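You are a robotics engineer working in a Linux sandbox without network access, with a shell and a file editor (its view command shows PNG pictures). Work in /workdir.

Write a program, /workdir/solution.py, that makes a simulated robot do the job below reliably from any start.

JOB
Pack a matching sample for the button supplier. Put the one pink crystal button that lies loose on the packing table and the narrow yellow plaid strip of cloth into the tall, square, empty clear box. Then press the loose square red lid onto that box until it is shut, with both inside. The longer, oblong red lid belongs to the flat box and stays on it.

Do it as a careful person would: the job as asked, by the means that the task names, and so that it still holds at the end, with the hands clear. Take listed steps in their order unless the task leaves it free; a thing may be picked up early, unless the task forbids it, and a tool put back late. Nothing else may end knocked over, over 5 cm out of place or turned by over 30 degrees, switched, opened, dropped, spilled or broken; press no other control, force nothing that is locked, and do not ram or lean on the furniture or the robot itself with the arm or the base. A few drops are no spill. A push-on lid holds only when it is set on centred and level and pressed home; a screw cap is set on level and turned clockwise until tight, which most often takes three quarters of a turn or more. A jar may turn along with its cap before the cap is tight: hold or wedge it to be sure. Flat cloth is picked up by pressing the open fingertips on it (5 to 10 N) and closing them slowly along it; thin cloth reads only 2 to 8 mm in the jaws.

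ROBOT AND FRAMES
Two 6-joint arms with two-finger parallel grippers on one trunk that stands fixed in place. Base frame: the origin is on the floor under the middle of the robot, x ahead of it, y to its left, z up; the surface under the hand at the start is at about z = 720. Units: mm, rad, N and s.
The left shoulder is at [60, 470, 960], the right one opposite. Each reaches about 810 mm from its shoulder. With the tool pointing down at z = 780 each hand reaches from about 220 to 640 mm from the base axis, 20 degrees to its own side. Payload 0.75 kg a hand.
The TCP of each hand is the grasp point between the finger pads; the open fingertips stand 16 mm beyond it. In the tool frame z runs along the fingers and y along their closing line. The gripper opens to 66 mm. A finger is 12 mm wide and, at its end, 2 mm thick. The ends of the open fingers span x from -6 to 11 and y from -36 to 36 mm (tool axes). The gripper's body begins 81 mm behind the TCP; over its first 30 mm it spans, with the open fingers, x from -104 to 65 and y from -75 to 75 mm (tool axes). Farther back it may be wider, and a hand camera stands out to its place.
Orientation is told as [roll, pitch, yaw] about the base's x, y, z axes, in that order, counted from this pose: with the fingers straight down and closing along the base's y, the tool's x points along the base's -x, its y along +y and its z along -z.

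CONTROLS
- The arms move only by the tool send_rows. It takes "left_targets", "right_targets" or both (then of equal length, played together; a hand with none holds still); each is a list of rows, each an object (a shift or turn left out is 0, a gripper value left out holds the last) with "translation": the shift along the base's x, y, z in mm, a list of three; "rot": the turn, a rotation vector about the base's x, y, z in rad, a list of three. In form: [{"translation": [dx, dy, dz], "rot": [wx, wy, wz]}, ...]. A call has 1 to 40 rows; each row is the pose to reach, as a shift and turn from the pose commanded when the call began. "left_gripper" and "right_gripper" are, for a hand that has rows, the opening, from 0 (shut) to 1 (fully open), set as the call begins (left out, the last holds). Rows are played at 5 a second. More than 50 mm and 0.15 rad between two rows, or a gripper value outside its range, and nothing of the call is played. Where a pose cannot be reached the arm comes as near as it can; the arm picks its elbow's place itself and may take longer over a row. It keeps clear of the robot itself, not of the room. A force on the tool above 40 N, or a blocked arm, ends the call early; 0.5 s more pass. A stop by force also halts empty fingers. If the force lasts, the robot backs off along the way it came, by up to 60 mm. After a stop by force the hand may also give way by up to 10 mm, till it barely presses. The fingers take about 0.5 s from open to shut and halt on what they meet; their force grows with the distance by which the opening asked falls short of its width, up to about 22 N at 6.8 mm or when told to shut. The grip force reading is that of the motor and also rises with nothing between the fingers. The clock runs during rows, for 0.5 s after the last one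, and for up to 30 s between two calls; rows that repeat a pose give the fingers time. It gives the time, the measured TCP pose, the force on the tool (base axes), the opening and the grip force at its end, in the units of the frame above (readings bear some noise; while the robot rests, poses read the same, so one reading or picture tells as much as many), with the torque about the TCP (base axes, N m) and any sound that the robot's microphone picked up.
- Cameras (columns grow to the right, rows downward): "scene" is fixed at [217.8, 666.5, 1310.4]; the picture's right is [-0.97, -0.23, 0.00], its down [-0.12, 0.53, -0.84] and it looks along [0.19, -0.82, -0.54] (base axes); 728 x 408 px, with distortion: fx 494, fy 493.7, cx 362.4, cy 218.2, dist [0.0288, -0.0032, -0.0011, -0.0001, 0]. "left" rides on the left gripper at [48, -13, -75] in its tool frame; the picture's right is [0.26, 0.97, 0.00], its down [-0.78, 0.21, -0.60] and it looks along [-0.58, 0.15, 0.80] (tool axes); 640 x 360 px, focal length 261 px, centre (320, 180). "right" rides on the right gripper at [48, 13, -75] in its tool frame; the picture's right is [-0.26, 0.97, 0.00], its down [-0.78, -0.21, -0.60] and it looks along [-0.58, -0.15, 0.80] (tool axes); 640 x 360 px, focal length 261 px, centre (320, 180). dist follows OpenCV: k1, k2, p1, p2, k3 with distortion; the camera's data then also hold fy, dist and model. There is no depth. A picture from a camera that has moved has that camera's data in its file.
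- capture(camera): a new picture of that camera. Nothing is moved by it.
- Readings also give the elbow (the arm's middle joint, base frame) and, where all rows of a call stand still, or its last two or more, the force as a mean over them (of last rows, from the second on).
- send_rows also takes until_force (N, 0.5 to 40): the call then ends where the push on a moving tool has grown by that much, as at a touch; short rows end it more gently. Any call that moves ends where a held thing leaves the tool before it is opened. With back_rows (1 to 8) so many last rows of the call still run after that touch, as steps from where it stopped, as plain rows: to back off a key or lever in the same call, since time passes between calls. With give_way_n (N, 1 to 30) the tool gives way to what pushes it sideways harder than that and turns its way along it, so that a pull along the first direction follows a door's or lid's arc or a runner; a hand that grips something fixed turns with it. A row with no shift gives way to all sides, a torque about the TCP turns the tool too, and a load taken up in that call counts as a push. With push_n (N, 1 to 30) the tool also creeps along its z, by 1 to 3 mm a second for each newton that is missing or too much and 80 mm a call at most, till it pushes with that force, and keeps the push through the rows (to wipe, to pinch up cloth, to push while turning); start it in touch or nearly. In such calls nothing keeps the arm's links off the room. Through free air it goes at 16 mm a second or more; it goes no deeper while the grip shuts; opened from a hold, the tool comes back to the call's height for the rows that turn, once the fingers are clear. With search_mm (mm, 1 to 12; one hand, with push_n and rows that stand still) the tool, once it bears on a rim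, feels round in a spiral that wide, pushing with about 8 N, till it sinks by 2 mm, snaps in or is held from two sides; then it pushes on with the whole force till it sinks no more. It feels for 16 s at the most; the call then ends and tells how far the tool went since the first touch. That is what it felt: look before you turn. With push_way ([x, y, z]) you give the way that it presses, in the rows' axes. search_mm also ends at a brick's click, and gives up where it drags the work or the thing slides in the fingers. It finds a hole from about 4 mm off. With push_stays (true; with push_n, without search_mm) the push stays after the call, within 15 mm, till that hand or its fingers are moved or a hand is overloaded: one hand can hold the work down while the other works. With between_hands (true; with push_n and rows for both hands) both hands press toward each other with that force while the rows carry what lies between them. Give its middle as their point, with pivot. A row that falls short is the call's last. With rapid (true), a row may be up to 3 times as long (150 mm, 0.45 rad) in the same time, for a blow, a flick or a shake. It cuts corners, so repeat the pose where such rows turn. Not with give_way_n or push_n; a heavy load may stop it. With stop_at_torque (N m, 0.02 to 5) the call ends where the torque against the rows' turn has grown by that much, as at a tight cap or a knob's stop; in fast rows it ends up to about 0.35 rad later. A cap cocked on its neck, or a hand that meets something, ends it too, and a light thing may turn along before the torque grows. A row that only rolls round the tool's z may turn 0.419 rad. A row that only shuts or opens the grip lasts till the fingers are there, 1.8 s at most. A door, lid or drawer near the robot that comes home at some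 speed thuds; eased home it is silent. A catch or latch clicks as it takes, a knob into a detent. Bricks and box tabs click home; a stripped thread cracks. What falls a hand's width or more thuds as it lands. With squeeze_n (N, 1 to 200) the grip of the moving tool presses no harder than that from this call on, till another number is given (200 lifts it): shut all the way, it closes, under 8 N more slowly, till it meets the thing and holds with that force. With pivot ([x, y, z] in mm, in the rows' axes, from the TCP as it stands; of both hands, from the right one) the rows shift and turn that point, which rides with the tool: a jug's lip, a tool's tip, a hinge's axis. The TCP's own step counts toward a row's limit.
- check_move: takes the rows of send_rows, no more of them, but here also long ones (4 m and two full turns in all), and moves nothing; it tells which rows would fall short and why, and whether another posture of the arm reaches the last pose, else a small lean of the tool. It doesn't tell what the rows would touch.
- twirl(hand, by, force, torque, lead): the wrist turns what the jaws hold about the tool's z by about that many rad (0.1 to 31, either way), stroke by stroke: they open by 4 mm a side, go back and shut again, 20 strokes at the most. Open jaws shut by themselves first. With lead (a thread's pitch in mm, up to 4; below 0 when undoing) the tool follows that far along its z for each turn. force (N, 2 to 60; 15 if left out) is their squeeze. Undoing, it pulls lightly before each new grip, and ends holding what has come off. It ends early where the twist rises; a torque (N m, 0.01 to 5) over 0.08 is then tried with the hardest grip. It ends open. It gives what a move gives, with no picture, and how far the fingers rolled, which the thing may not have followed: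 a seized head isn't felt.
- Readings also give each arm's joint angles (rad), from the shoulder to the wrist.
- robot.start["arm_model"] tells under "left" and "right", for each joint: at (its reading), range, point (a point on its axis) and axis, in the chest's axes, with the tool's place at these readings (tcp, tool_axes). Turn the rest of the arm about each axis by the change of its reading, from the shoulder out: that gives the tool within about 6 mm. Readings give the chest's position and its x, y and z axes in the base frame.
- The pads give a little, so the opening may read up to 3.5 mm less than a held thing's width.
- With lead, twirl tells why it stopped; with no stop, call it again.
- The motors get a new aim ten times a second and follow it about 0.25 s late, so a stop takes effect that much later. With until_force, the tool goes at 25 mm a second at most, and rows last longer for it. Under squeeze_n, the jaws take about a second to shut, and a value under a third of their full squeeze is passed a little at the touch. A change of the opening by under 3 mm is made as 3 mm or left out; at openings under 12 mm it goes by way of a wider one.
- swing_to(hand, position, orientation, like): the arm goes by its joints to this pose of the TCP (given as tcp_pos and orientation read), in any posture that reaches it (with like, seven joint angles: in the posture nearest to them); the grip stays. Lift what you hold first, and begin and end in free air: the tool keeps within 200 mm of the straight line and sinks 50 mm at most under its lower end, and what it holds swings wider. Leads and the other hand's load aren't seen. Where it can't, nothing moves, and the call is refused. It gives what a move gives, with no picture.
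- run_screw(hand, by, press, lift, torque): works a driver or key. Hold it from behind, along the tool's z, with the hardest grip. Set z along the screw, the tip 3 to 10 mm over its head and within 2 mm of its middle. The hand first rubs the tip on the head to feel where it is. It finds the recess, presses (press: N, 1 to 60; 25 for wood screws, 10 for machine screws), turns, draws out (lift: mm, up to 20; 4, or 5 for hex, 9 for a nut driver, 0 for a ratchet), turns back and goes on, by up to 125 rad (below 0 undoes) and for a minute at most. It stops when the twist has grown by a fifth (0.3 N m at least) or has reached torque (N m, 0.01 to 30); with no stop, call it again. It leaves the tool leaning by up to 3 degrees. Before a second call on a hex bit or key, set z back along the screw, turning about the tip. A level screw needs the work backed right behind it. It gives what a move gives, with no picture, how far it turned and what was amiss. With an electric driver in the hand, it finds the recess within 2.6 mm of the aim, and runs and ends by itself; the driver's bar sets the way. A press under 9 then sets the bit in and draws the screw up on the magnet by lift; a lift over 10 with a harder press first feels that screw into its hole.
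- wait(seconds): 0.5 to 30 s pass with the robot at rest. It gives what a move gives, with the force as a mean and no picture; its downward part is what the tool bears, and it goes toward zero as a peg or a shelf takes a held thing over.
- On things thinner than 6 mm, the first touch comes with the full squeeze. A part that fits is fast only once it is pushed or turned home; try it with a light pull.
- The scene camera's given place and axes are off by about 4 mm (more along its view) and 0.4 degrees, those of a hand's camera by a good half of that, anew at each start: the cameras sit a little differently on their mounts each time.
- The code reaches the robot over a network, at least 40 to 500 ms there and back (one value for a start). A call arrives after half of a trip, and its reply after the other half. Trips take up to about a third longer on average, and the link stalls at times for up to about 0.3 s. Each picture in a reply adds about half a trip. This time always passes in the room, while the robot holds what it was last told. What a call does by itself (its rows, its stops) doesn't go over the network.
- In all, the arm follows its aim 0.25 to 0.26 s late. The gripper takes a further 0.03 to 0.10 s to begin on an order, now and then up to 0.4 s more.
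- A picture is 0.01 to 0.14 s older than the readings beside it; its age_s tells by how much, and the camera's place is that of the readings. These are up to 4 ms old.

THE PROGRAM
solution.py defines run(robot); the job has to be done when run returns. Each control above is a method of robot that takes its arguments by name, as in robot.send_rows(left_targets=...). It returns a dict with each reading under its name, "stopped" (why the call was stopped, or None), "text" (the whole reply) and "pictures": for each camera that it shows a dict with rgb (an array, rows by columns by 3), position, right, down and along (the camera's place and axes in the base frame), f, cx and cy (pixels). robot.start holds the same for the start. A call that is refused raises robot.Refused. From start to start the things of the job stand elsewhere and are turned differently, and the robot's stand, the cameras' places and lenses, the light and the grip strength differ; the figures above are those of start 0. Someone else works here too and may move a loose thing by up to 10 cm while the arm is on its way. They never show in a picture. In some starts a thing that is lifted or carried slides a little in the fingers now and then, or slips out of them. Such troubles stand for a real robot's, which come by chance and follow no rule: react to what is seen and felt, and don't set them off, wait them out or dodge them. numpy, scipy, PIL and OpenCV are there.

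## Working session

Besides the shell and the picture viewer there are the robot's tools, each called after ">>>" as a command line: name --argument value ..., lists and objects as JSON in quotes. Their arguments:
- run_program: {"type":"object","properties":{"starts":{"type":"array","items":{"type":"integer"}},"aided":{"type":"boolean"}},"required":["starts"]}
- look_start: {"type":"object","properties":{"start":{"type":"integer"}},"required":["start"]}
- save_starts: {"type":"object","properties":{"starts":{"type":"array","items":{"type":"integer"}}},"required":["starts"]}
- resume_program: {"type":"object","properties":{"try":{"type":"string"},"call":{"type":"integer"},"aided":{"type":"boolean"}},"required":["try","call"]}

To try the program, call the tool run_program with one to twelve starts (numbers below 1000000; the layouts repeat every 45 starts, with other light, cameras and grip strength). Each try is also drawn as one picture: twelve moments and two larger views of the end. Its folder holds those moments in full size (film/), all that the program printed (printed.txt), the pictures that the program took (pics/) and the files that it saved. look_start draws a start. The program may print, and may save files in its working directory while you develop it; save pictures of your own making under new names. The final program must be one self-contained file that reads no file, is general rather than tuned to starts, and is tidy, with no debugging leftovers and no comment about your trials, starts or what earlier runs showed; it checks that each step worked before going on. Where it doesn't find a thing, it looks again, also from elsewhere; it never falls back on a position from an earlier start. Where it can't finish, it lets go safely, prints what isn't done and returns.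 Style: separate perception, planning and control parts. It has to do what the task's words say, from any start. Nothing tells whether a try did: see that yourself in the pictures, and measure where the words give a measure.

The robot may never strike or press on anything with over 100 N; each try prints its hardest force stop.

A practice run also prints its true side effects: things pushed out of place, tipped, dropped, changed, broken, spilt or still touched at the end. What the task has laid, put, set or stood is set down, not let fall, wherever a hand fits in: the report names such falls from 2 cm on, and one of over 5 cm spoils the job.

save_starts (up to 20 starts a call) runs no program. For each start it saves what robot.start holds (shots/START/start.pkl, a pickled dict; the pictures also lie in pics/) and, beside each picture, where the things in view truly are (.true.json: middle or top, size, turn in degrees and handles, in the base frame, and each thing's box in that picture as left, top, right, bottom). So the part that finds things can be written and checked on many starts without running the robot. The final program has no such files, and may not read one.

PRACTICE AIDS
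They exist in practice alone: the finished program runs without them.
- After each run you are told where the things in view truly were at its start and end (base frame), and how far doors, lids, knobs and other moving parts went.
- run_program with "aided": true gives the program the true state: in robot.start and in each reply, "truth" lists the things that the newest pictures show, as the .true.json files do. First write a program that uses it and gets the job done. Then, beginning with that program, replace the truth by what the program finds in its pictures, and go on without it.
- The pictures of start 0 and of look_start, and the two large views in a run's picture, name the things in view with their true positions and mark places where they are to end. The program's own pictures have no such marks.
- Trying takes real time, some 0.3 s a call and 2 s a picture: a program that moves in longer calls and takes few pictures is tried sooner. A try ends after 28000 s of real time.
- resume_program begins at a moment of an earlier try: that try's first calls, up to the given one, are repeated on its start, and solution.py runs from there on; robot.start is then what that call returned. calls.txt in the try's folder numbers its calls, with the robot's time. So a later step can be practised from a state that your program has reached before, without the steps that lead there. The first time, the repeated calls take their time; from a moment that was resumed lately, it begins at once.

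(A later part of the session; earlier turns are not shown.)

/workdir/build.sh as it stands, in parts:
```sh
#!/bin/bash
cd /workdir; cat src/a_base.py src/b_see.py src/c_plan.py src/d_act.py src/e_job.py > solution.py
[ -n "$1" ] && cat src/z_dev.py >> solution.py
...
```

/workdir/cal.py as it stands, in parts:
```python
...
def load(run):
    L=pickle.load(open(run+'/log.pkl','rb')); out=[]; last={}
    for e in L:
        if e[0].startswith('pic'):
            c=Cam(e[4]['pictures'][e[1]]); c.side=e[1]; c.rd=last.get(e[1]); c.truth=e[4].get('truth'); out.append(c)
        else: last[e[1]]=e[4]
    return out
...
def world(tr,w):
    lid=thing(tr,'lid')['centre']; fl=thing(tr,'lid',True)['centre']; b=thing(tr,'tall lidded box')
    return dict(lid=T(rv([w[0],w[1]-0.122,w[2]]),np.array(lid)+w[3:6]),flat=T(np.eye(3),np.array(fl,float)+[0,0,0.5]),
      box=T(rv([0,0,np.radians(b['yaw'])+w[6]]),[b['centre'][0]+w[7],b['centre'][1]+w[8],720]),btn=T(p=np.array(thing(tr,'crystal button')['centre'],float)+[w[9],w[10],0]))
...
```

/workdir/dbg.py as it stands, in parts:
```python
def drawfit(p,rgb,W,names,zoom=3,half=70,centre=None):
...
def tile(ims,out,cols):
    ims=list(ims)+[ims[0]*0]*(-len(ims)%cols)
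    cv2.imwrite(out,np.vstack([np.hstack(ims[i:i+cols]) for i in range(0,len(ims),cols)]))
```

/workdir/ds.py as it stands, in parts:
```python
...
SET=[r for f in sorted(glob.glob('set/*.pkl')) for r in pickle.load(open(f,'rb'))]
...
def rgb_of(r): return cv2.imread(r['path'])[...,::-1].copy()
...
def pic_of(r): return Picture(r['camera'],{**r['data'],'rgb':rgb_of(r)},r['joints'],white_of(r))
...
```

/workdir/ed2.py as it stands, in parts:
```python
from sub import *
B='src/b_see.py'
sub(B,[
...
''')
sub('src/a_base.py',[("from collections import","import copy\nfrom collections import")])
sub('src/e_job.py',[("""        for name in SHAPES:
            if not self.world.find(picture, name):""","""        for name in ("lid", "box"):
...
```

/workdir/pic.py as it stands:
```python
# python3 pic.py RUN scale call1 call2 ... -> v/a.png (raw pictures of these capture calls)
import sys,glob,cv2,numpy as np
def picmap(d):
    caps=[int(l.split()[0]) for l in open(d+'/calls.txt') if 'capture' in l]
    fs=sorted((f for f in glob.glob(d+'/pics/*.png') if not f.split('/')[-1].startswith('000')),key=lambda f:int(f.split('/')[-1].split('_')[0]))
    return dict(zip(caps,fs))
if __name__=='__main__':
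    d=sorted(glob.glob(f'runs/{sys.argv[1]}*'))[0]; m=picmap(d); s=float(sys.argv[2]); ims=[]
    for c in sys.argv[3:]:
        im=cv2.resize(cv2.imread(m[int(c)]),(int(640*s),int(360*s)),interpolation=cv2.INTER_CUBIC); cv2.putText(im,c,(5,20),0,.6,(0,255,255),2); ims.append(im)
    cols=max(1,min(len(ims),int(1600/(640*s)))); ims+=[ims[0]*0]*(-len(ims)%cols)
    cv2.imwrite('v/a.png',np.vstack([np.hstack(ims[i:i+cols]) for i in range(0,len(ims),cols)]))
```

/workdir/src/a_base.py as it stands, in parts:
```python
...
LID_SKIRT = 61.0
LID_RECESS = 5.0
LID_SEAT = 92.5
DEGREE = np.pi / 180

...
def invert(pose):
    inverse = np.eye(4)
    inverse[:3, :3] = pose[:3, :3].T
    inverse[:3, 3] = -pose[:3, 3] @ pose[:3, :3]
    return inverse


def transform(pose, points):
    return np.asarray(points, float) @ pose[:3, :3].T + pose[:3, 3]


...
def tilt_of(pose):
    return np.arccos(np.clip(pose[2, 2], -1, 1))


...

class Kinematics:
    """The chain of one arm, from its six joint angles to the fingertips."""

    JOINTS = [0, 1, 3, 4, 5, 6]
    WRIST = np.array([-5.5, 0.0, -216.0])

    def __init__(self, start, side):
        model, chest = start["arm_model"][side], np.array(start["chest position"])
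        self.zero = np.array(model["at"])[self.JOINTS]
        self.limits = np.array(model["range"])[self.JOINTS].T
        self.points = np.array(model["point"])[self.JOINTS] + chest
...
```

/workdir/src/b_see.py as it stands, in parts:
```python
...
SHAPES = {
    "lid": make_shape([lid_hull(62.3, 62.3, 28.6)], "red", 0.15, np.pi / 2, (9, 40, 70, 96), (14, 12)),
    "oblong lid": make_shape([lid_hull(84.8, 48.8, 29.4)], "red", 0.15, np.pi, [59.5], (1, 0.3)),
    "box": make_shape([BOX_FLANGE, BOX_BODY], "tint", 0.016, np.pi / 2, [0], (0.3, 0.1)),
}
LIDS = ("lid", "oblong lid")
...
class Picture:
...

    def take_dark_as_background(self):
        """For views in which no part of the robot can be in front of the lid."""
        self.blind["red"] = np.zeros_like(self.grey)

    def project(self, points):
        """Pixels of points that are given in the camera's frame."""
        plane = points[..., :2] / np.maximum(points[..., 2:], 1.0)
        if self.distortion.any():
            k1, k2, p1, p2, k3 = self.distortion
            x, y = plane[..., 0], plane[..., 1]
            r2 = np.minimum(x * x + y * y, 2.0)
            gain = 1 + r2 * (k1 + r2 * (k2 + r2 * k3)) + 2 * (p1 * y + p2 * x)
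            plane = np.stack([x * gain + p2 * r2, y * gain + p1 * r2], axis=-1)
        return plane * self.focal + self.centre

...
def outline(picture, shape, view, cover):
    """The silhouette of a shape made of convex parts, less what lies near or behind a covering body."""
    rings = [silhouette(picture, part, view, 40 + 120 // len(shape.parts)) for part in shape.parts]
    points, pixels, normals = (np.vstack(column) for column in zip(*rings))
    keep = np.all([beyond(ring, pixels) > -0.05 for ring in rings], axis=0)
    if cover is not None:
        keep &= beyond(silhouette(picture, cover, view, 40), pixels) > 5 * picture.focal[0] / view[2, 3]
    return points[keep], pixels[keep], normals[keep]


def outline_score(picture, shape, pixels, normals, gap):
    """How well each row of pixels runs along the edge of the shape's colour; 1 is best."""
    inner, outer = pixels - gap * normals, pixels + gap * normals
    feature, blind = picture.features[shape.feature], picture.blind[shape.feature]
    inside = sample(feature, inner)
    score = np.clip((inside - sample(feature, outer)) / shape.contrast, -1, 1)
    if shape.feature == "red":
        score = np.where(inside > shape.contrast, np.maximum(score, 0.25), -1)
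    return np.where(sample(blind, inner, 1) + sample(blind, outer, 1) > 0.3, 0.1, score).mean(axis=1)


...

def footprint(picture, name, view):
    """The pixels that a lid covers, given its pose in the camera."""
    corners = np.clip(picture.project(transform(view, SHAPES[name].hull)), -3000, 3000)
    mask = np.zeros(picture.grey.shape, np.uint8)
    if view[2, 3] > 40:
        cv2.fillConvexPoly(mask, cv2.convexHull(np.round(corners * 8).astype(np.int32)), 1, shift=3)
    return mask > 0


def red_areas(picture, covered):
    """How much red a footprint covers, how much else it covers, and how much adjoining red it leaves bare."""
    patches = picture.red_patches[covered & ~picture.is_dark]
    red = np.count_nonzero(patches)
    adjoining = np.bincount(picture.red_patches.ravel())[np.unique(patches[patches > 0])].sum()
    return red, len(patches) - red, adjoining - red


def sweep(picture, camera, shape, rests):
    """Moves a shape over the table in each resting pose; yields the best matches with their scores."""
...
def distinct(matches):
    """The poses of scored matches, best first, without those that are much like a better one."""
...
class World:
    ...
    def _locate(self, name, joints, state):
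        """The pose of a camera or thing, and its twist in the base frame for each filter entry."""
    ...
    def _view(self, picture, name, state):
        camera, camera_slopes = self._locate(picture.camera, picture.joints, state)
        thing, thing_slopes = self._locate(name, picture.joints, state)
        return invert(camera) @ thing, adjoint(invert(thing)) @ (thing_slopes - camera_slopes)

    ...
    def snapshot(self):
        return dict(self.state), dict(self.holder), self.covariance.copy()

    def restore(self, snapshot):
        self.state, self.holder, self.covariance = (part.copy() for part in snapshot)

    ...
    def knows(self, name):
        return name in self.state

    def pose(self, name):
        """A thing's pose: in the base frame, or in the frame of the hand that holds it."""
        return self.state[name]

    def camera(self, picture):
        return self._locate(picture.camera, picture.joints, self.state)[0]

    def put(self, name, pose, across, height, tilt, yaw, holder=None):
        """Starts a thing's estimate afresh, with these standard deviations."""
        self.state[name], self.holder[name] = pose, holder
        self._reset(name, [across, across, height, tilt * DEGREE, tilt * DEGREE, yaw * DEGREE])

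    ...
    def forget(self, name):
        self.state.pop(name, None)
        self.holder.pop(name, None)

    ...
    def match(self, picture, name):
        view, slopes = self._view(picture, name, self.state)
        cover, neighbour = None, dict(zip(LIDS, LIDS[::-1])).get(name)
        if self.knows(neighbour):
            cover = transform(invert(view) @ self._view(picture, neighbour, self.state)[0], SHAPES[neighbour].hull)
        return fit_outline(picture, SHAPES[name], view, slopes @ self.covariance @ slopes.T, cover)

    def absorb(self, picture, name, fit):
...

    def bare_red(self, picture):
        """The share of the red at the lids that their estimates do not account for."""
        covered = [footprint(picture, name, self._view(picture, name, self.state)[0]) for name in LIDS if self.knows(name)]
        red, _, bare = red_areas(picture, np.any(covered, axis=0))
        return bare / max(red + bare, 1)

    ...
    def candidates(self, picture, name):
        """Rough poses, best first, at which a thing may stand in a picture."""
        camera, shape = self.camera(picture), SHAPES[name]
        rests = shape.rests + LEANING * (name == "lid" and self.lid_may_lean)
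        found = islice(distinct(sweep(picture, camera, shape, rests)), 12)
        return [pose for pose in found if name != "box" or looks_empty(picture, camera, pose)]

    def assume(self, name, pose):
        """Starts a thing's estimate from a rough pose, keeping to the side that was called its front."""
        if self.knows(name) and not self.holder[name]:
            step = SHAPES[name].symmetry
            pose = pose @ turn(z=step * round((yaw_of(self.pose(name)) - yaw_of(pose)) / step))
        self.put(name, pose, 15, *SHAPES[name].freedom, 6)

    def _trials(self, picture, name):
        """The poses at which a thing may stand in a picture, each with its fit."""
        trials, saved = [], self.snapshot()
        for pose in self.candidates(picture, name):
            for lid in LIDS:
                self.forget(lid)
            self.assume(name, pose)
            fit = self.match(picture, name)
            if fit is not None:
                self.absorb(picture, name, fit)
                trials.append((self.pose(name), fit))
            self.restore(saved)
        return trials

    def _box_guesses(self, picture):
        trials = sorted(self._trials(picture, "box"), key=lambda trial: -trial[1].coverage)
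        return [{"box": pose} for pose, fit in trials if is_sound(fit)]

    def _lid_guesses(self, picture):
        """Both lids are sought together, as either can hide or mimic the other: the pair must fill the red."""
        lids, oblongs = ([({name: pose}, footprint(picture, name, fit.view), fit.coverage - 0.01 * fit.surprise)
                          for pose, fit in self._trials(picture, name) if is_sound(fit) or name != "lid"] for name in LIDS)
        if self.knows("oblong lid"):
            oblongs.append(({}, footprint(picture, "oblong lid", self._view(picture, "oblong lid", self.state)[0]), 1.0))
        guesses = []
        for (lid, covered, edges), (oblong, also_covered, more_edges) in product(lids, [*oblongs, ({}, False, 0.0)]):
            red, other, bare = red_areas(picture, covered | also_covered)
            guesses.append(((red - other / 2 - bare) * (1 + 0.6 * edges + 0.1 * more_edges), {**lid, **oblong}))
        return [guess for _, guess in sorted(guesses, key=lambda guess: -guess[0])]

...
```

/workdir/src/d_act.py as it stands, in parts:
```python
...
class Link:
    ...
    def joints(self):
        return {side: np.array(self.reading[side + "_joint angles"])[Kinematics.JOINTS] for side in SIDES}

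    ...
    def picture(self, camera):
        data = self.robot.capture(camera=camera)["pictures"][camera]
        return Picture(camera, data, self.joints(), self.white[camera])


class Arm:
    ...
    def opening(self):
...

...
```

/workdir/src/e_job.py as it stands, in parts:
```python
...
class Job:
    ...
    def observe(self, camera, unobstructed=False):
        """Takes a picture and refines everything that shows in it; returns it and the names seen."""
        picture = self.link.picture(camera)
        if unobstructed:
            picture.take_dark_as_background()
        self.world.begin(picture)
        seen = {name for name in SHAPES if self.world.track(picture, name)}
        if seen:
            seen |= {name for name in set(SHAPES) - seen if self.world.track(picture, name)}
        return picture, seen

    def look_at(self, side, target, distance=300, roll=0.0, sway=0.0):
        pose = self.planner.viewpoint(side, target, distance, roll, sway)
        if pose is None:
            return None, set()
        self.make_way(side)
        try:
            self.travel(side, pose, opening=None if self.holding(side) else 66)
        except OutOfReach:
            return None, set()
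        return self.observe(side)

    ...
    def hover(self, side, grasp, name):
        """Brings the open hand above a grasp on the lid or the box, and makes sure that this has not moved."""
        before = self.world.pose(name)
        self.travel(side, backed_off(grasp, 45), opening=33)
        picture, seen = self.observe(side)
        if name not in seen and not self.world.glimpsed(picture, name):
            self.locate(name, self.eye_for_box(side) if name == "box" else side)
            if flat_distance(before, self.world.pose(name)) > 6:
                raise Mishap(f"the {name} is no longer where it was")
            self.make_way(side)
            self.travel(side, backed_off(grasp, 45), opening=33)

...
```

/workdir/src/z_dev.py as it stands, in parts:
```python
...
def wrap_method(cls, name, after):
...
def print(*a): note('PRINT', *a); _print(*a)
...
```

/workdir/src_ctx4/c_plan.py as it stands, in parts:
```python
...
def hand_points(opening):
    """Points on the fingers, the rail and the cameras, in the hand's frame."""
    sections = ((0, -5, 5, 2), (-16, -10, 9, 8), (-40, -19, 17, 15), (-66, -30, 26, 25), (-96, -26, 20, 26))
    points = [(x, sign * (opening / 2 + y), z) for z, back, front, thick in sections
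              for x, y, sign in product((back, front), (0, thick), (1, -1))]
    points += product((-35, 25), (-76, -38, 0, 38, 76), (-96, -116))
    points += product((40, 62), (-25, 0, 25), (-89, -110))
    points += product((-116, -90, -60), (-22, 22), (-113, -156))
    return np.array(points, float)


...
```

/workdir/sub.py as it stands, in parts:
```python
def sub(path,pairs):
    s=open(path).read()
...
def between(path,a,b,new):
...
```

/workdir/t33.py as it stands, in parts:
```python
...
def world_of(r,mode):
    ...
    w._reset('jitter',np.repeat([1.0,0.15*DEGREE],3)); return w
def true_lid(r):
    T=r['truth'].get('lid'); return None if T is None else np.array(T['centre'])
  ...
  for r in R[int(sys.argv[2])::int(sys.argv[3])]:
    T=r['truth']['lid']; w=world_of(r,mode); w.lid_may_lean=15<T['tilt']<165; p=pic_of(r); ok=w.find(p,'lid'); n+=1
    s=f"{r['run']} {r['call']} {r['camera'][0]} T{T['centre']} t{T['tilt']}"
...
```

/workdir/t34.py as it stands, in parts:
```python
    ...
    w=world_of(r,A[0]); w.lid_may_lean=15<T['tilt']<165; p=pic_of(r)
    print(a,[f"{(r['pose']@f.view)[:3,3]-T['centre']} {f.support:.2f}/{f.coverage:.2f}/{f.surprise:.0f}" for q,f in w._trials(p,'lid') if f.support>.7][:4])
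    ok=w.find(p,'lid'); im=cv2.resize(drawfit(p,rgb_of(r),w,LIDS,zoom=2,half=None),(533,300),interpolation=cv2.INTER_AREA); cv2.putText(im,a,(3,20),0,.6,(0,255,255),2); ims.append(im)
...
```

View /workdir/v/a.png

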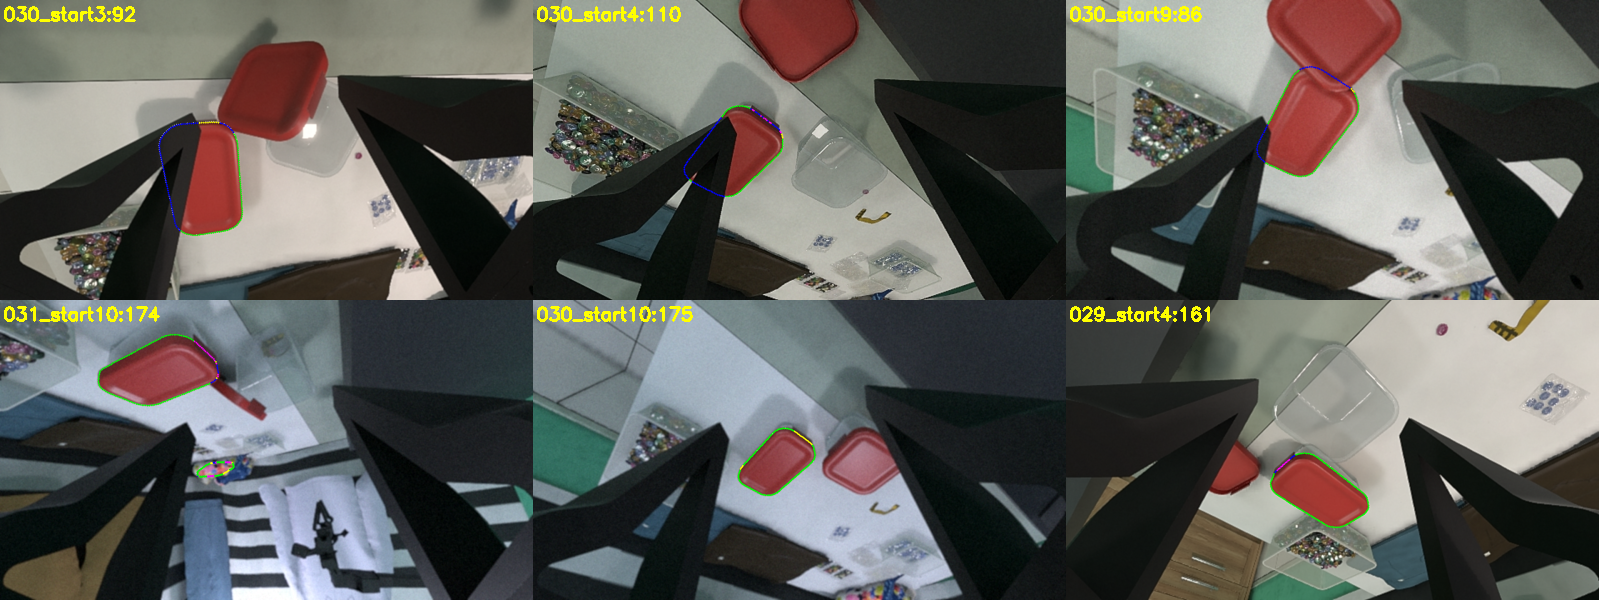

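```bash
cd /workdir && python3 - <<'EOF'
from sub import *
B='src/b_see.py'; E='src/e_job.py'
sub('src/a_base.py',[('''

class Kinematics:''','''

def finger_points(opening, sign):
    """Points on one finger, four to a cross-section from the tip back, in the hand's frame."""
    sections = ((0, -5, 5, 2), (-16, -10, 9, 8), (-40, -19, 17, 15), (-66, -30, 26, 25), (-96, -26, 20, 26))
    return [(x, sign * (opening / 2 + y), z) for z, back, front, thick in sections
            for x, y in product((back, front), (0, thick))]


class Kinematics:''')])
between('src/c_plan.py','    sections = ((0, -5','    points += product((-35','''    points = finger_points(opening, 1) + finger_points(opening, -1)
''')
between(B,'    def take_dark_as_background','    def project','''    def hide_only_fingers(self, mount, opening):
        """For views in which no other part of the robot can be in front: other dark things are background."""
        fingers = np.any([self.footprint(finger_points(opening, sign)[:16], invert(mount)) for sign in (1, -1)], axis=0)
        self.blind["red"] = self.blind["red"] * cv2.dilate(fingers.astype(np.uint8), np.ones((25, 25)))

    def footprint(self, hull, view):
        """The pixels that a convex body covers, given its pose in the camera."""
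        points, mask = transform(view, hull), np.zeros(self.grey.shape, np.uint8)
        if points[:, 2].max() > 40:
            corners = np.round(8 * np.clip(self.project(points), -3000, 3000)).astype(np.int32)
            cv2.fillConvexPoly(mask, cv2.convexHull(corners), 1, shift=3)
        return mask > 0

''')
between(B,'def footprint(picture, name, view):','def red_areas','')
sub(B,[("covered & ~picture.is_dark]",'covered & (picture.blind["red"] == 0)]'),
('''    def bare_red(self, picture):''','''    def footprint(self, picture, name):
        return picture.footprint(SHAPES[name].hull, self._view(picture, name, self.state)[0])

    def bare_red(self, picture):'''),
('''        covered = [footprint(picture, name, self._view(picture, name, self.state)[0]) for name in LIDS if self.knows(name)]
''','''        covered = [self.footprint(picture, name) for name in LIDS if self.knows(name)]
'''),
('''footprint(picture, "oblong lid", self._view(picture, "oblong lid", self.state)[0])''','''self.footprint(picture, "oblong lid")'''),
('footprint(picture, name, fit.view)','picture.footprint(SHAPES[name].hull, fit.view)'),
])
sub(E,[("picture.take_dark_as_background()","picture.hide_only_fingers(self.world.pose(camera), self.arms[camera].opening())"),
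("""            return None, set()
        return self.observe(side)""","""            return None, set()
        return self.observe(side, unobstructed=True)"""),
("""        picture, seen = self.observe(side)
        if name not in seen and""","""        picture, seen = self.observe(side, unobstructed=True)
        if name not in seen and"""),
])
EOF
cat > t36.py <<'EOF'
import sys; A=sys.argv[1:]; sys.argv=sys.argv[:1]; __name__='x'
exec(open('t33.py').read()); ims=[]
for a in A:
    run,call=a.split(':'); r=[r for r in SET if r['run'].endswith(run) and r['call']==int(call)][0]; w=world_of(r,'cal'); p=pic_of(r)
    op=pickle.load(open(f"runs/{r['run']}/log.pkl",'rb'))[r['call']][2][r['camera']+'_opening']; d=p.blind['red'].copy(); p.hide_only_fingers(w.pose(r['camera']),op)
    im=rgb_of(r)[...,::-1].copy(); im[p.blind['red']>0,0]=160; im[(d>0)&(p.blind['red']==0),1]=130; ims.append(cv2.resize(im,(400,225)))
tile(ims,'v/a.png',3)
EOF
python3 t36.py 030_start3:92 030_start4:140 031_start12:40 030_start10:98 030_start10:52 029_start3:20
```

```text
Traceback (most recent call last):
  File "/workdir/t36.py", line 5, in <module>
    op=pickle.load(open(f"runs/{r['run']}/log.pkl",'rb'))[r['call']][2][r['camera']+'_opening']; d=p.blind['red'].copy(); p.hide_only_fingers(w.pose(r['camera']),op)
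       ~~~~~~~~~~~~~~~~~~~~~~~~~~~~~~~~~~~~~~~~~~~~~~~~~~~~~~~~~~~~~~~~^^^^^^^^^^^^^^^^^^^^^^^^
KeyError: 'right_opening'
```

View /workdir/v/a.png

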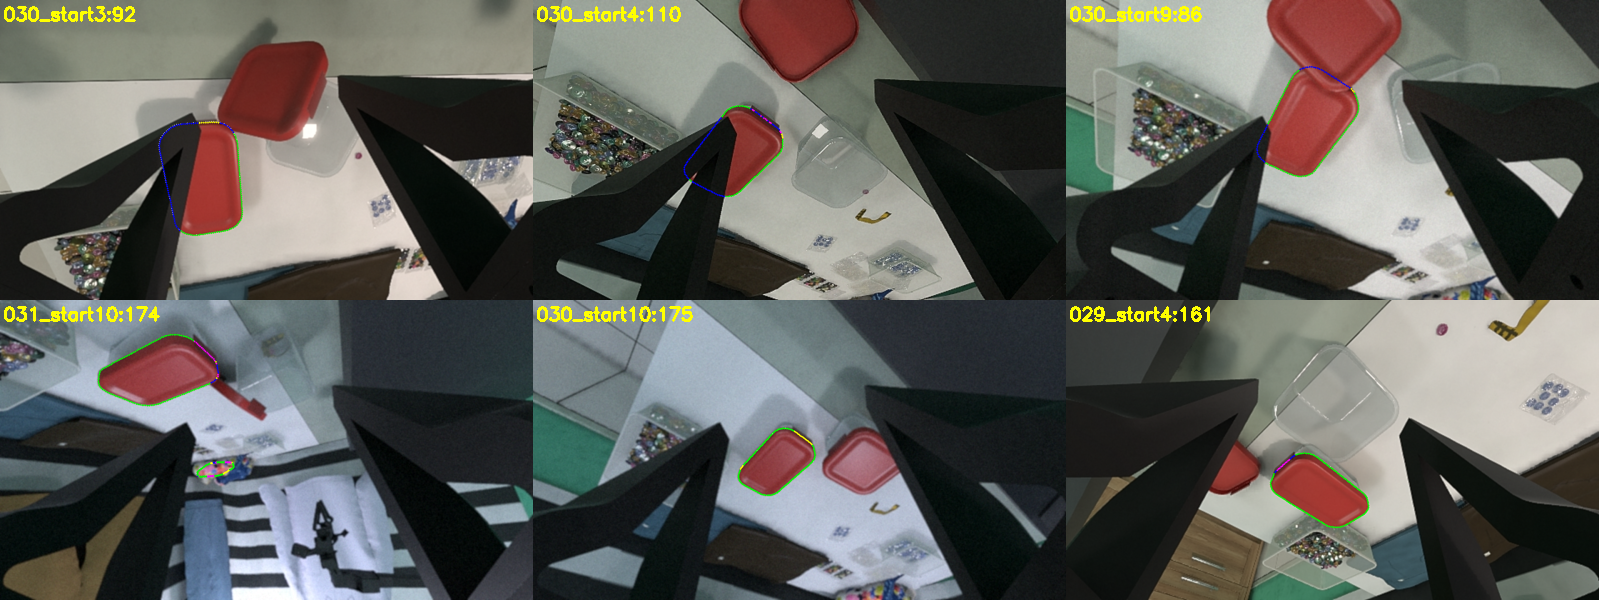

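```bash
cd /workdir && cat >> t33.py <<'EOF'
EOF
python3 - <<'EOF'
s=open('t33.py').read()
s=s.replace("def true_lid(r):","""LG={}
def opening_of(r):
    if r['run'] not in LG: LG[r['run']]=pickle.load(open(f"runs/{r['run']}/log.pkl",'rb'))
    return [e[2] for e in LG[r['run']][:r['call']] if e[0]!='cap'][-1][r['camera']+'_opening']
def true_lid(r):""").replace("p=pic_of(r); ok=","p=pic_of(r); p.hide_only_fingers(w.pose(r['camera']),opening_of(r)); ok=")
open('t33.py','w').write(s)
s=open('t36.py').read()
i=s.index("op=pickle"); j=s.index("; d=p.blind")
open('t36.py','w').write(s[:i]+"op=opening_of(r)"+s[j:])
EOF
python3 t36.py 030_start3:92 030_start4:140 031_start12:40 030_start10:98 030_start10:52 029_start3:20
```

```text
(no output)
```

View /workdir/v/a.png

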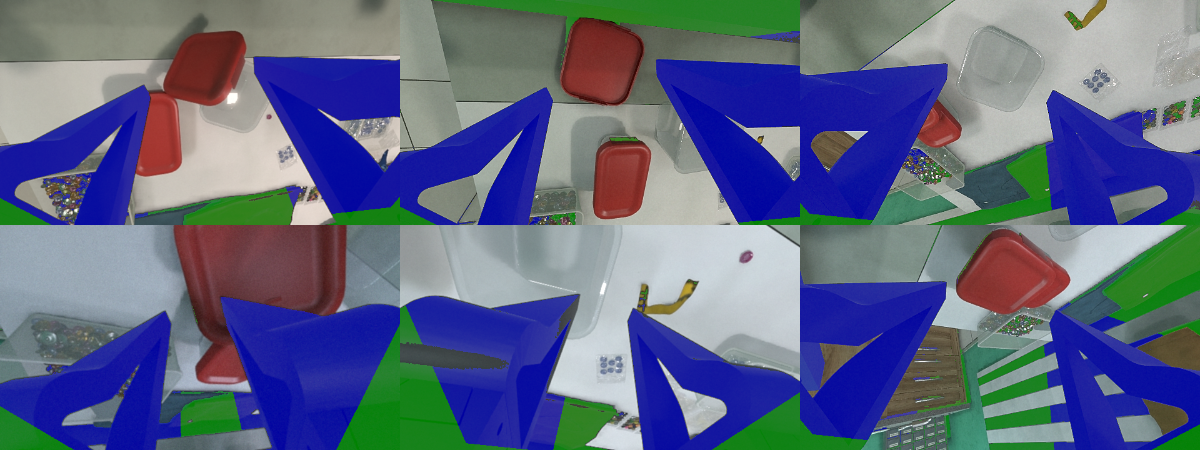

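```bash
cd /workdir && cat > t37.py <<'EOF'
import sys; A=sys.argv[1:]; sys.argv=sys.argv[:1]; __name__='x'
exec(open('t33.py').read()); exec(open('dbg.py').read()); ims=[]; np.set_printoptions(precision=2)
for a in A:
    run,call=a.split(':'); r=[r for r in SET if r['run'].endswith(run) and r['call']==int(call)][0]; w=world_of(r,'known'); p=pic_of(r); p.hide_only_fingers(w.pose(r['camera']),opening_of(r))
    later=[x for x in SET if x['run']==r['run'] and 0<=x['call']-r['call']<9 and 'lid' in x['things']][-1]; w.put('lid',later['things']['lid'],3,3,3,3); f=w.match(p,'lid'); print(a,f.support,f.coverage,w.bare_red(p))
    c=p.project(f.view[:3,3]); im=drawfit(p,rgb_of(r),w,['lid'],zoom=2,half=100,centre=c); ims.append(im)
    ims.append(drawfit(p,np.repeat(np.clip(p.features['red']*800,0,255).astype(np.uint8)[...,None],3,2),w,[],zoom=2,half=100,centre=c))
tile(ims,'v/a.png',4)
EOF
python3 t37.py 030_start3:92 030_start3:88 030_start4:140 029_start3:20
```

```text
030_start3:92 0.9846153846153847 0.8648648648648649 0.006481626679211751
030_start3:88 0.984251968503937 0.8503401360544217 0.004360056258790436
030_start4:140 0.74375 0.74375 0.007352637448882647
029_start3:20 0.9891304347826086 0.9479166666666666 0.0021691973969631237
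```

View /workdir/v/a.png

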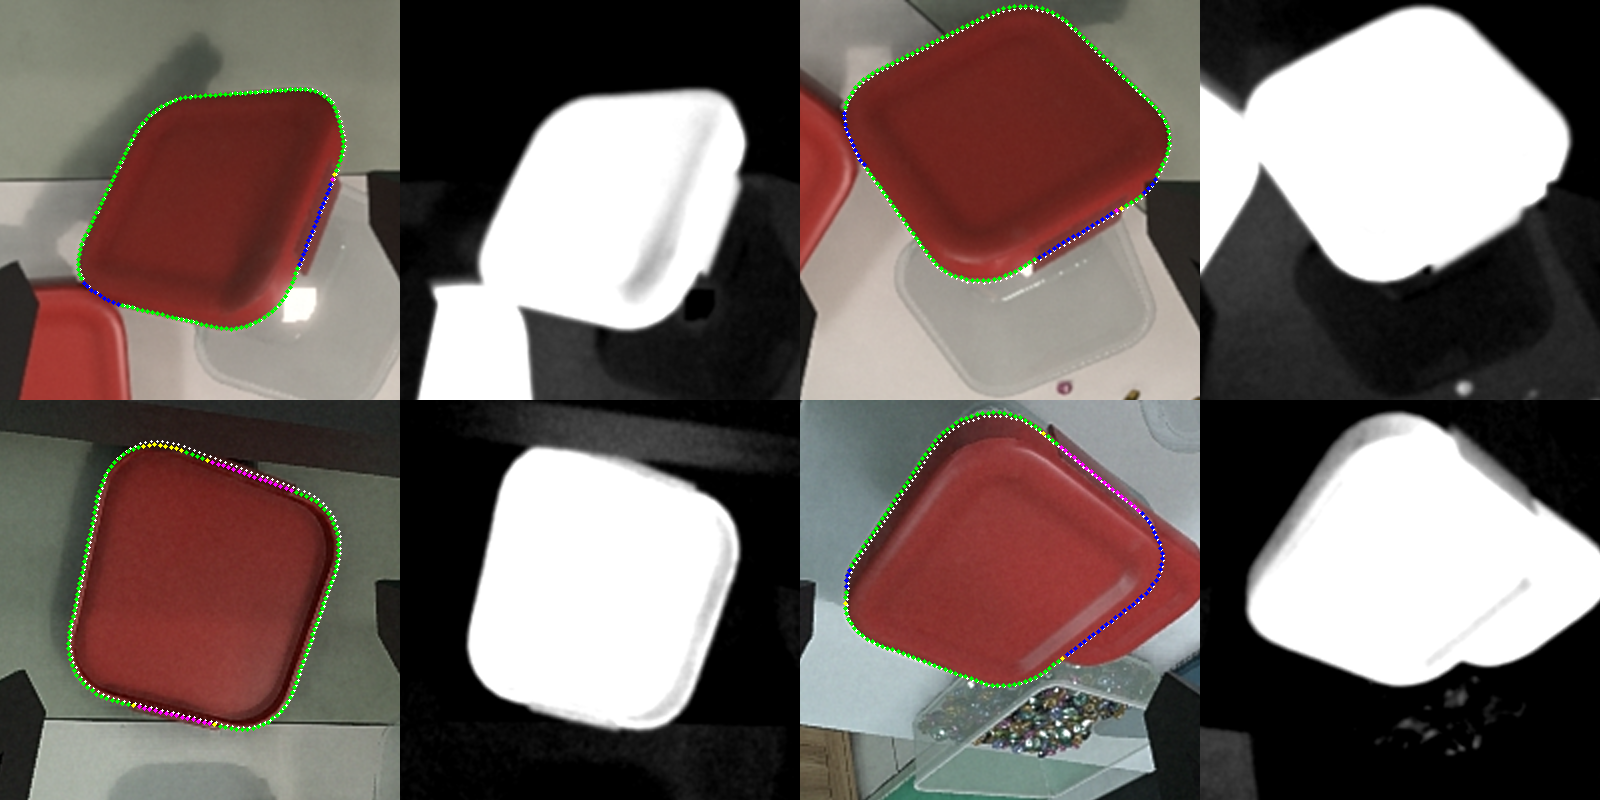

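```bash
cd /workdir && cat > t38.py <<'EOF'
# replays runs with their own program, optionally with the tab stretches left out; prints the held lid's error relative to the box
import sys,subprocess,glob,os
if len(sys.argv)>2:
    mode=sys.argv[2]; src=open('mkset.py').read().split("def rec(j,p):")[0]; exec(src); _o=outline
    def outline(picture,shape,view,cover):
        P,px,n=_o(picture,shape,view,cover)
        if mode=='new' and shape.feature=='red':
            k=(P[:,2]>0)|(np.abs(P[:,:2]).min(axis=1)>31); return P[k],px[k],n[k]
        return P,px,n
    R=[]
    def rec(j,r,side):
        w=j.world; lid=w._locate('lid',j.link.joints(),w.state)[0]; e=(lid[:3,3]-w.pose('box')[:3,3]-[0,0,46])-(np.array(TRUTH['lid']['centre'])-TRUTH['box']['centre'])
        R.append(f"{np.round(e).astype(int)}t{tilt_of(lid)/DEGREE-TRUTH['lid']['tilt']:.0f}")
    wrap_method(Job,'measure_held_lid',rec); _print=lambda *a:None
    os.chdir('/tmp/rp')
    try: run(F)
    except Done: pass
    sys.stdout.write(f"{os.path.basename(run_dir)} {mode} {' '.join(R)}\n")
else:
    for r in glob.glob('runs/025*')+glob.glob('runs/029*')+glob.glob('runs/030*')+glob.glob('runs/031*'):
        if 'start12' not in r: subprocess.run(['python3','t38.py',r,sys.argv[1]])
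EOF
python3 t38.py old > /tmp/a.txt 2>&1 & python3 t38.py new > /tmp/b.txt 2>&1; wait; cat /tmp/a.txt /tmp/b.txt | sort | sed -E 's/ +/ /g; s/\[ /[/g' | cut -c1-150
```

```text
025_start11 new [1 -5 -2]t1
025_start11 old [1 -4 -2]t1
025_start2 new [1 -2 -2]t1
025_start2 old [0 -2 -2]t0
025_start30 new [2 -5 -2]t0
025_start30 old [2 -5 -3]t0
025_start39 new [1 -3 -1]t-0
025_start39 old [1 -5 -2]t-0
025_start7 new 
025_start7 old 
029_start3 new 
029_start3 old 
029_start4 new 
029_start4 old 
029_start5 new 
029_start5 old [1 3 -1]t-0 [-1 0 0]t-0
029_start8 new [0 -2 -1]t1
029_start8 old [0 -2 -1]t1
030_start10 new [0 -2 -1]t1
030_start10 old [-1 4 -4]t-2 [-2 8 -2]t-3
030_start3 new [1 0 0]t0
030_start3 old [2 -2 -1]t0
030_start4 new 
030_start4 old 
030_start9 new 
030_start9 old [2 -6 -1]t0 [1 -6 -2]t0
031_start10 new 
031_start10 old [0 3 -1]t1 [1 3 -1]t1
031_start14 new [0 -3 -1]t0
031_start14 old [0 -3 -1]t0
031_start15 new [1 -1 0]t0
031_start15 old [1 0 0]t0
031_start17 new 
031_start17 old [2 -2 1]t1
031_start20 new [1 -4 -1]t0
031_start20 old [1 -4 -1]t0
```

```bash
cd /workdir && python3 - <<'EOF'
from sub import *
B='src/b_see.py'
between(B,'    def _trials(self, picture, name):','    def _box_guesses','''    def _try_pose(self, picture, name, pose):
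        """Where a thing would be found from a rough pose, and its fit; the filter stays as it is."""
        saved = self.snapshot()
        for lid in LIDS:
            self.forget(lid)
        self.assume(name, pose)
        fit = self.match(picture, name)
        if fit is not None:
            self.absorb(picture, name, fit)
            pose = self.pose(name)
        self.restore(saved)
        return pose, fit

    def _trials(self, picture, name):
        """The poses at which a thing may stand in a picture, each with its fit."""
        for pose in self.candidates(picture, name):
            for _ in range(3):
                pose, fit = self._try_pose(picture, name, pose)
                if fit is None or fit.support > 0.9 and fit.coverage > 0.7:
                    break
            if fit is not None:
                yield pose, fit

''')
sub(B,[('''    if cover is not None:
        keep &=''','''    if shape.feature == "red":
        keep &= (points[:, 2] > 0) | (np.abs(points[:, :2]).min(axis=1) > LID_TAB)
    if cover is not None:
        keep &='''),
('"""The silhouette of a shape made of convex parts, less what lies near or behind a covering body."""','"""The silhouette of a shape made of convex parts, less where tabs may hang or another body covers it."""'),
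("found = islice(distinct(sweep(picture, camera, shape, rests)), 12)","found = islice(distinct(sweep(picture, camera, shape, rests)), 12 if len(rests) < 100 else 18)"),
])
sub('src/a_base.py',[("LID_RECESS = 5.0\n","LID_RECESS = 5.0\nLID_TAB = 31.0\n")])
EOF
time (python3 t33.py known 0 2 > /tmp/a.txt & python3 t33.py known 1 2 > /tmp/b.txt; wait); cat /tmp/a.txt /tmp/b.txt | sort
```

```text
029_start3 108 l T[338.0, -78.0, 809.0] t20 none
029_start3 129 l T[338.0, -78.0, 809.0] t20 none
029_start3 66 l T[338.0, -78.0, 809.0] t20 err [  7. -96. -47.] bare 0.03
029_start3 87 l T[338.0, -78.0, 809.0] t20 err [  5. -69. -43.] bare 0.02
029_start4 161 l T[287.0, -237.0, 728.0] t180 none
029_start4 163 l T[287.0, -237.0, 728.0] t180 none
029_start4 167 l T[287.0, -237.0, 728.0] t180 none
029_start4 89 r T[232.0, -106.0, 728.0] t180 none
029_start5 92 r T[450.0, 1.0, 773.0] t34 err [ 37.  35. -27.] bare 0.00
029_start8 82 l T[340.0, -36.0, 815.0] t14 none
030_start10 178 l T[314.0, 41.0, 816.0] t5 err [ 165. -132.  -59.] bare 0.05
030_start3 121 l T[315.0, -82.0, 787.0] t57 none
030_start3 96 l T[313.0, -82.0, 787.0] t60 none
030_start4 116 r T[237.0, -162.0, 728.0] t180 none
030_start4 138 r T[237.0, -162.0, 728.0] t180 none
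030_start9 86 r T[308.0, -152.0, 763.0] t31 none
031_start10 174 r T[377.0, 41.0, 780.0] t51 err [335. 452.  33.] bare 0.11
known 39 bad 2 none 4 bare pct [0.0, 0.013, 0.019, 0.05]
known 39 bad 3 none 8 bare pct [0.002, 0.021, 0.04, 0.046]
real	1m41.903s
user	3m15.402s
sys	0m0.272s
```

```bash
cd /workdir && sed -i 's/w.lid_may_lean=15<T\[.tilt.\]<165; p=pic_of(r)$/w.lid_may_lean=15<T["tilt"]<165; p=pic_of(r); p.hide_only_fingers(w.pose(r["camera"]),opening_of(r))/; s/if f.support>.7\]/if f.support>.5]/' t34.py; python3 t34.py known 030_start4:116 030_start4:138 029_start4:89 029_start3:66 030_start9:86 030_start3:121;  python3 t37.py 030_start4:116 030_start4:138 029_start4:89 029_start3:66
```

```text
030_start4:116 ['[295.  72. -13.] 0.58/0.15/0', '[260.  59.   5.] 0.54/0.38/0', '[148.  44.  87.] 0.57/0.34/0', '[184.  49.  69.] 0.65/0.34/0']
030_start4:138 ['[-5. -2.  3.] 0.58/0.58/0', '[183.  39.  58.] 0.79/0.48/0']
029_start4:89 ['[157. -45.  88.] 0.77/0.37/0']
029_start3:66 ['[ 201. -225.  -82.] 0.85/0.76/0', '[ 150. -134.  -47.] 0.90/0.77/1', '[ 131. -100.  -32.] 0.92/0.72/5', '[ 7. 16. 11.] 0.57/0.51/0']
030_start9:86 ['[108.  19.  41.] 0.62/0.41/0', '[107.  19.  41.] 0.61/0.41/0', '[111.  20.  38.] 0.59/0.39/3', '[97. 22. 71.] 0.82/0.45/0']
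030_start3:121 ['[ 232. -231.  -64.] 0.75/0.69/1', '[ 156. -102.  -13.] 0.88/0.82/1', '[  4. -72. -12.] 0.79/0.73/0', '[ 14. -71. -12.] 0.75/0.62/1']
030_start4:116 0.5416666666666666 0.47794117647058826 0.0015899093751656156
030_start4:138 0.583941605839416 0.583941605839416 0.009645090799487605
029_start4:89 0.725 0.635036496350365 0.011095517937023068
029_start3:66 0.6056338028169014 0.5972222222222222 0.005809731299927378
```

View /workdir/v/a.png

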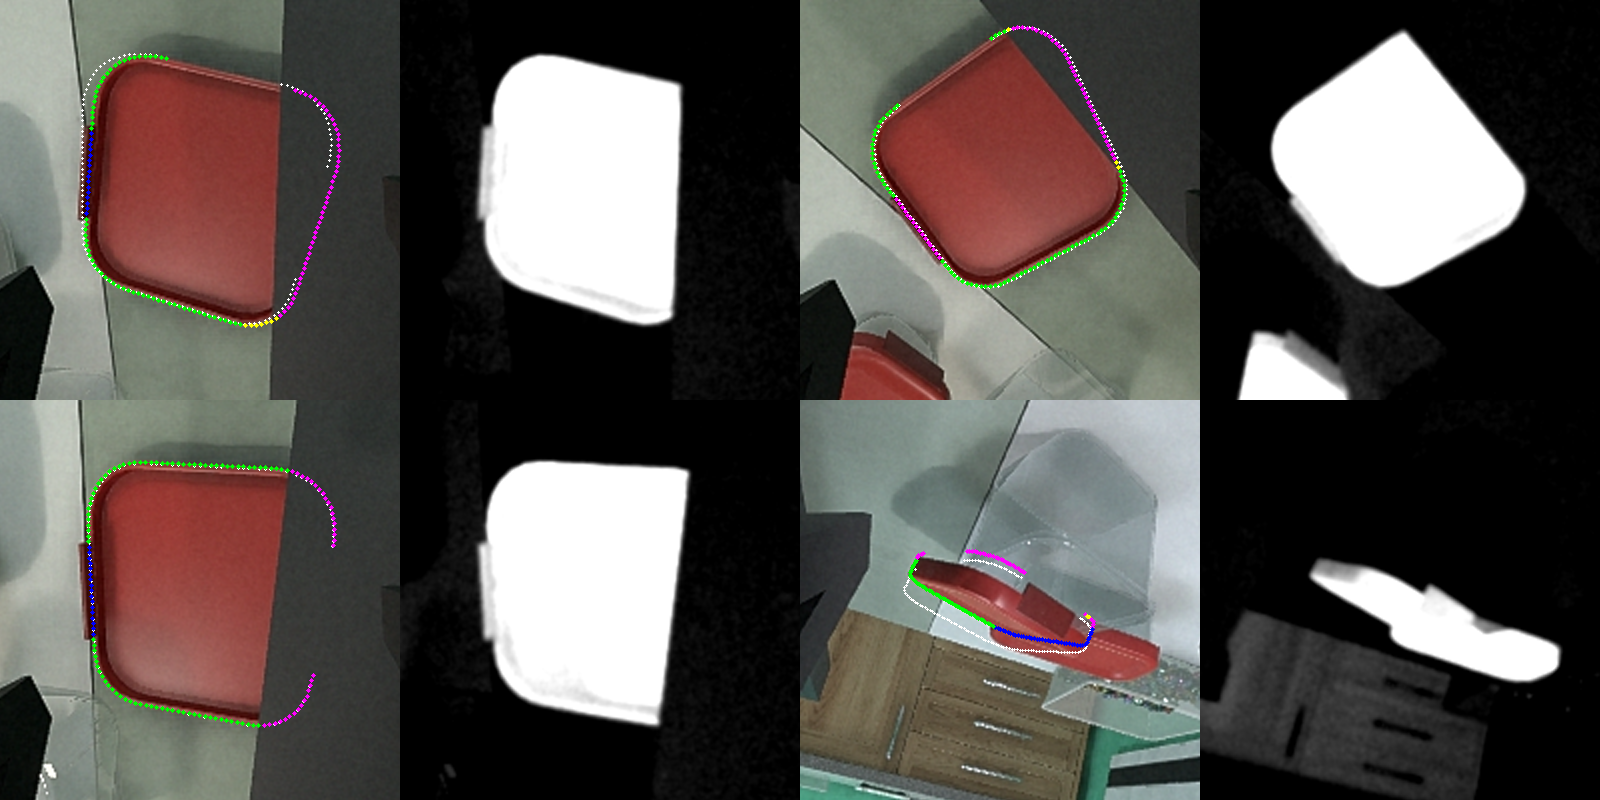

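```bash
cd /workdir && python3 - <<'EOF'
from sub import *
B='src/b_see.py'; E='src/e_job.py'
between('src/a_base.py','def finger_points','class Kinematics:','')
sub('src/c_plan.py',[('''    points = finger_points(opening, 1) + finger_points(opening, -1)
''','''    sections = ((0, -5, 5, 2), (-16, -10, 9, 8), (-40, -19, 17, 15), (-66, -30, 26, 25), (-96, -26, 20, 26))
    points = [(x, sign * (opening / 2 + y), z) for z, back, front, thick in sections
              for x, y, sign in product((back, front), (0, thick), (1, -1))]
''')])
between(B,'    def hide_only_fingers','    def footprint','''    def take_dark_as_background(self):
        """For views in which no part of the robot can be in front of the lid."""
        self.blind["red"] = np.zeros_like(self.grey)

''')
sub(B,[("if points[:, 2].max() > 40:","if view[2, 3] > 40:")])
sub(E,[("picture.hide_only_fingers(self.world.pose(camera), self.arms[camera].opening())","picture.take_dark_as_background()"),
("""        return self.observe(side, unobstructed=True)""","""        return self.observe(side)"""),
("""        picture, seen = self.observe(side, unobstructed=True)
        if name not in seen and""","""        picture, seen = self.observe(side)
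        if name not in seen and"""),
])
import re
for f in 't33.py t34.py t37.py'.split():
    s=open(f).read(); open(f,'w').write(re.sub(r"; p.hide_only_fingers\(w.pose\(r\[.camera.\]\),opening_of\(r\)\)","",s))
EOF
diff src/a_base.py src_ctx4/a_base.py; diff src/c_plan.py src_ctx4/c_plan.py; ./build.sh dev; ./sm.sh 031_start10 0 999 150 | sed -n '/== close_box/,$p' | grep -v "confirm_lid\|position_box\|close_box\|grip . 2[56]" | head -60
```

```text
12d11
< from functools import partial
27d25
< LID_TAB = 31.0
1963 solution.py
 see #104 right lid:1.00/1.00/1 box:0.91/0.47/1 lid[392.3 -77.6 790.3] y-0 t6.3 T[397,-80,791] y-90 t7
== pick_lid #104
== slide_box #104
 see #107 left lid:1.00/0.49/0 box:0.96/0.96/0 lid[392.3 -77.7 790.3] y0 t6.3 T[397,-80,791] y-90 t7
 see #109 left lid:- box:0.97/0.30/0 
 grip l 0 -> 6.7
 grip l 28 -> 27.6
 see #119 left lid:0.88/0.88/0 box:0.92/0.85/0 lid[392.3 -78.1 790.4] y0 t6.3 T[397,-80,791] y-90 t7
 see #122 right lid:1.00/1.00/0 box:0.83/0.52/1 lid[392.2 -78.1 790.4] y0 t6.3 T[397,-80,791] y-90 t7
 see #124 left lid:0.74/0.74/0 box:0.92/0.76/2 lid[392.3 -78.2 790.4] y0 t6.4 T[397,-80,791] y-90 t7
 see #126 right lid:1.00/0.21/1 box:-
 grip r 0 -> 10.9
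 !! None stopped in row 6 (right hand): the held thing left the tool; the commanded pose is now the measured one
PRINT Trying again: the right hand was stopped: stopped in row 6 (right hand): the held thing left the tool; the commanded pose is now the measured on
== recover #138
 see #142 right lid:1.00/0.22/1 box:0.90/0.50/0 
 find lid right True lid:- lid:0.88/0.86/14 lid:1.00/0.98/8 lid:0.74/0.66/9 lid:1.00/0.98/7 lid:1.00/0.98/1 [372.5 -75.8 788.8]
 see #144 right lid:1.00/1.00/0 box:0.97/0.34/0 lid[372.4 -76. 789.] y2 t8.8 T[378,-79,790] y-88 t9
 see #146 right lid:1.00/1.00/0 box:1.00/0.50/0 lid[372.6 -75.9 789.5] y2 t8.5 T[378,-79,790] y-88 t9
== pick_lid #146
 see #148 left lid:0.71/0.71/0 box:0.89/0.71/3 lid[372.5 -76.1 789.] y2 t8.9 T[378,-79,790] y-88 t9
 see #150 right lid:1.00/0.22/1 box:-
 grip r 0 -> 10.9
== set_lid_on #161
 see #163 left lid:1.00/0.23/1 lid:0.92/0.72/2 lid[364.1 -81.8 853.1] y4 t7.5 T[369,-80,854] y-88 t7
 !! None stopped in row 18 (right hand): the held thing left the tool; the commanded pose is now the measured one
PRINT Trying again: the right hand was stopped: stopped in row 18 (right hand): the held thing left the tool; the commanded pose is now the measured o
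== recover #164
 see #168 right box:0.91/0.60/0 
 find lid right True lid:0.89/0.44/6 lid:- lid:0.87/0.54/2 lid:- lid:- lid:1.00/0.79/3 [373.4 44.7 777.5]
 see #170 right lid:1.00/0.82/1 box:- lid[371.8 43.3 780.2] y5 t50.4 T[377,41,780] y-175 t51
 see #172 right lid:1.00/0.82/0 box:0.70/0.38/0 lid[371.8 43.1 780.8] y5 t50.4 T[377,41,780] y-175 t51
== pick_lid #172
 see #174 right lid:0.68/0.57/2 box:0.86/0.69/0 lid[372.6 44.5 780.] y5 t50.3 T[377,41,780] y-175 t51
 see #177 left lid:0.92/0.46/0 box:- lid[372.4 44.6 780.] y5 t50.3 T[377,41,780] y-175 t51
 grip l 0 -> 10.8
== set_lid_on #189
 see #191 right lid:0.65/0.17/1 box:0.85/0.85/2 
 see #193 left lid:0.89/0.31/1 box:-
 see #194 right lid:0.97/0.88/3 box:0.83/0.50/1 lid[268.6 57.3 842.] y9 t9.5 T[272,48,843] y-170 t9
 see #196 left lid:0.83/0.40/3 box:-
 see #197 right lid:0.97/0.88/0 box:0.86/0.61/0 lid[275.3 44.7 856.6] y11 t11.6 T[278,35,858] y-168 t11
 grip l 22 -> 21.7
 see #203 right lid:0.98/0.88/0 box:0.74/0.32/1 lid[305.6 25.9 811.] y12 t0.5 T[308,17,813] y-168 t0
 see #206 right lid:1.00/0.98/6 box:- lid[304.1 22.6 813.] y11 t0.1 T[308,17,813] y-168 t0
== press_lid #206
 !! snap None
== recover #210
== restore_box #210
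 see #213 left lid:0.96/0.96/1 box:- lid[304.2 22.1 812.4] y12 t0.3 T[308,17,811] y-169 t0
== slide_box #213
 see #215 left lid:0.97/0.97/0 box:- lid[304.1 22.1 812.4] y12 t0.4 T[308,17,811] y-169 t0
 see #217 left lid:0.97/0.28/1 box:- lid[304.1 22. 812.4] y12 t0.5 T[308,17,811] y-169 t0
 !! None stopped in row 1 (left hand): the force on the tool passed its limit at 40 N (the readings are from after the stop); the commanded pose is no
PRINT Trying again: the left hand was stopped: stopped in row 1 (left hand): the force on the tool passed its limit at 40 N (the readings are from aft
== recover #225
 grip l 24 -> 23.9
== restore_box #228
 see #230 left lid:0.97/0.97/0 box:- lid[304.8 20.7 811.8] y12 t0.1 T[308,16,811] y-169 t0
== slide_box #230
```

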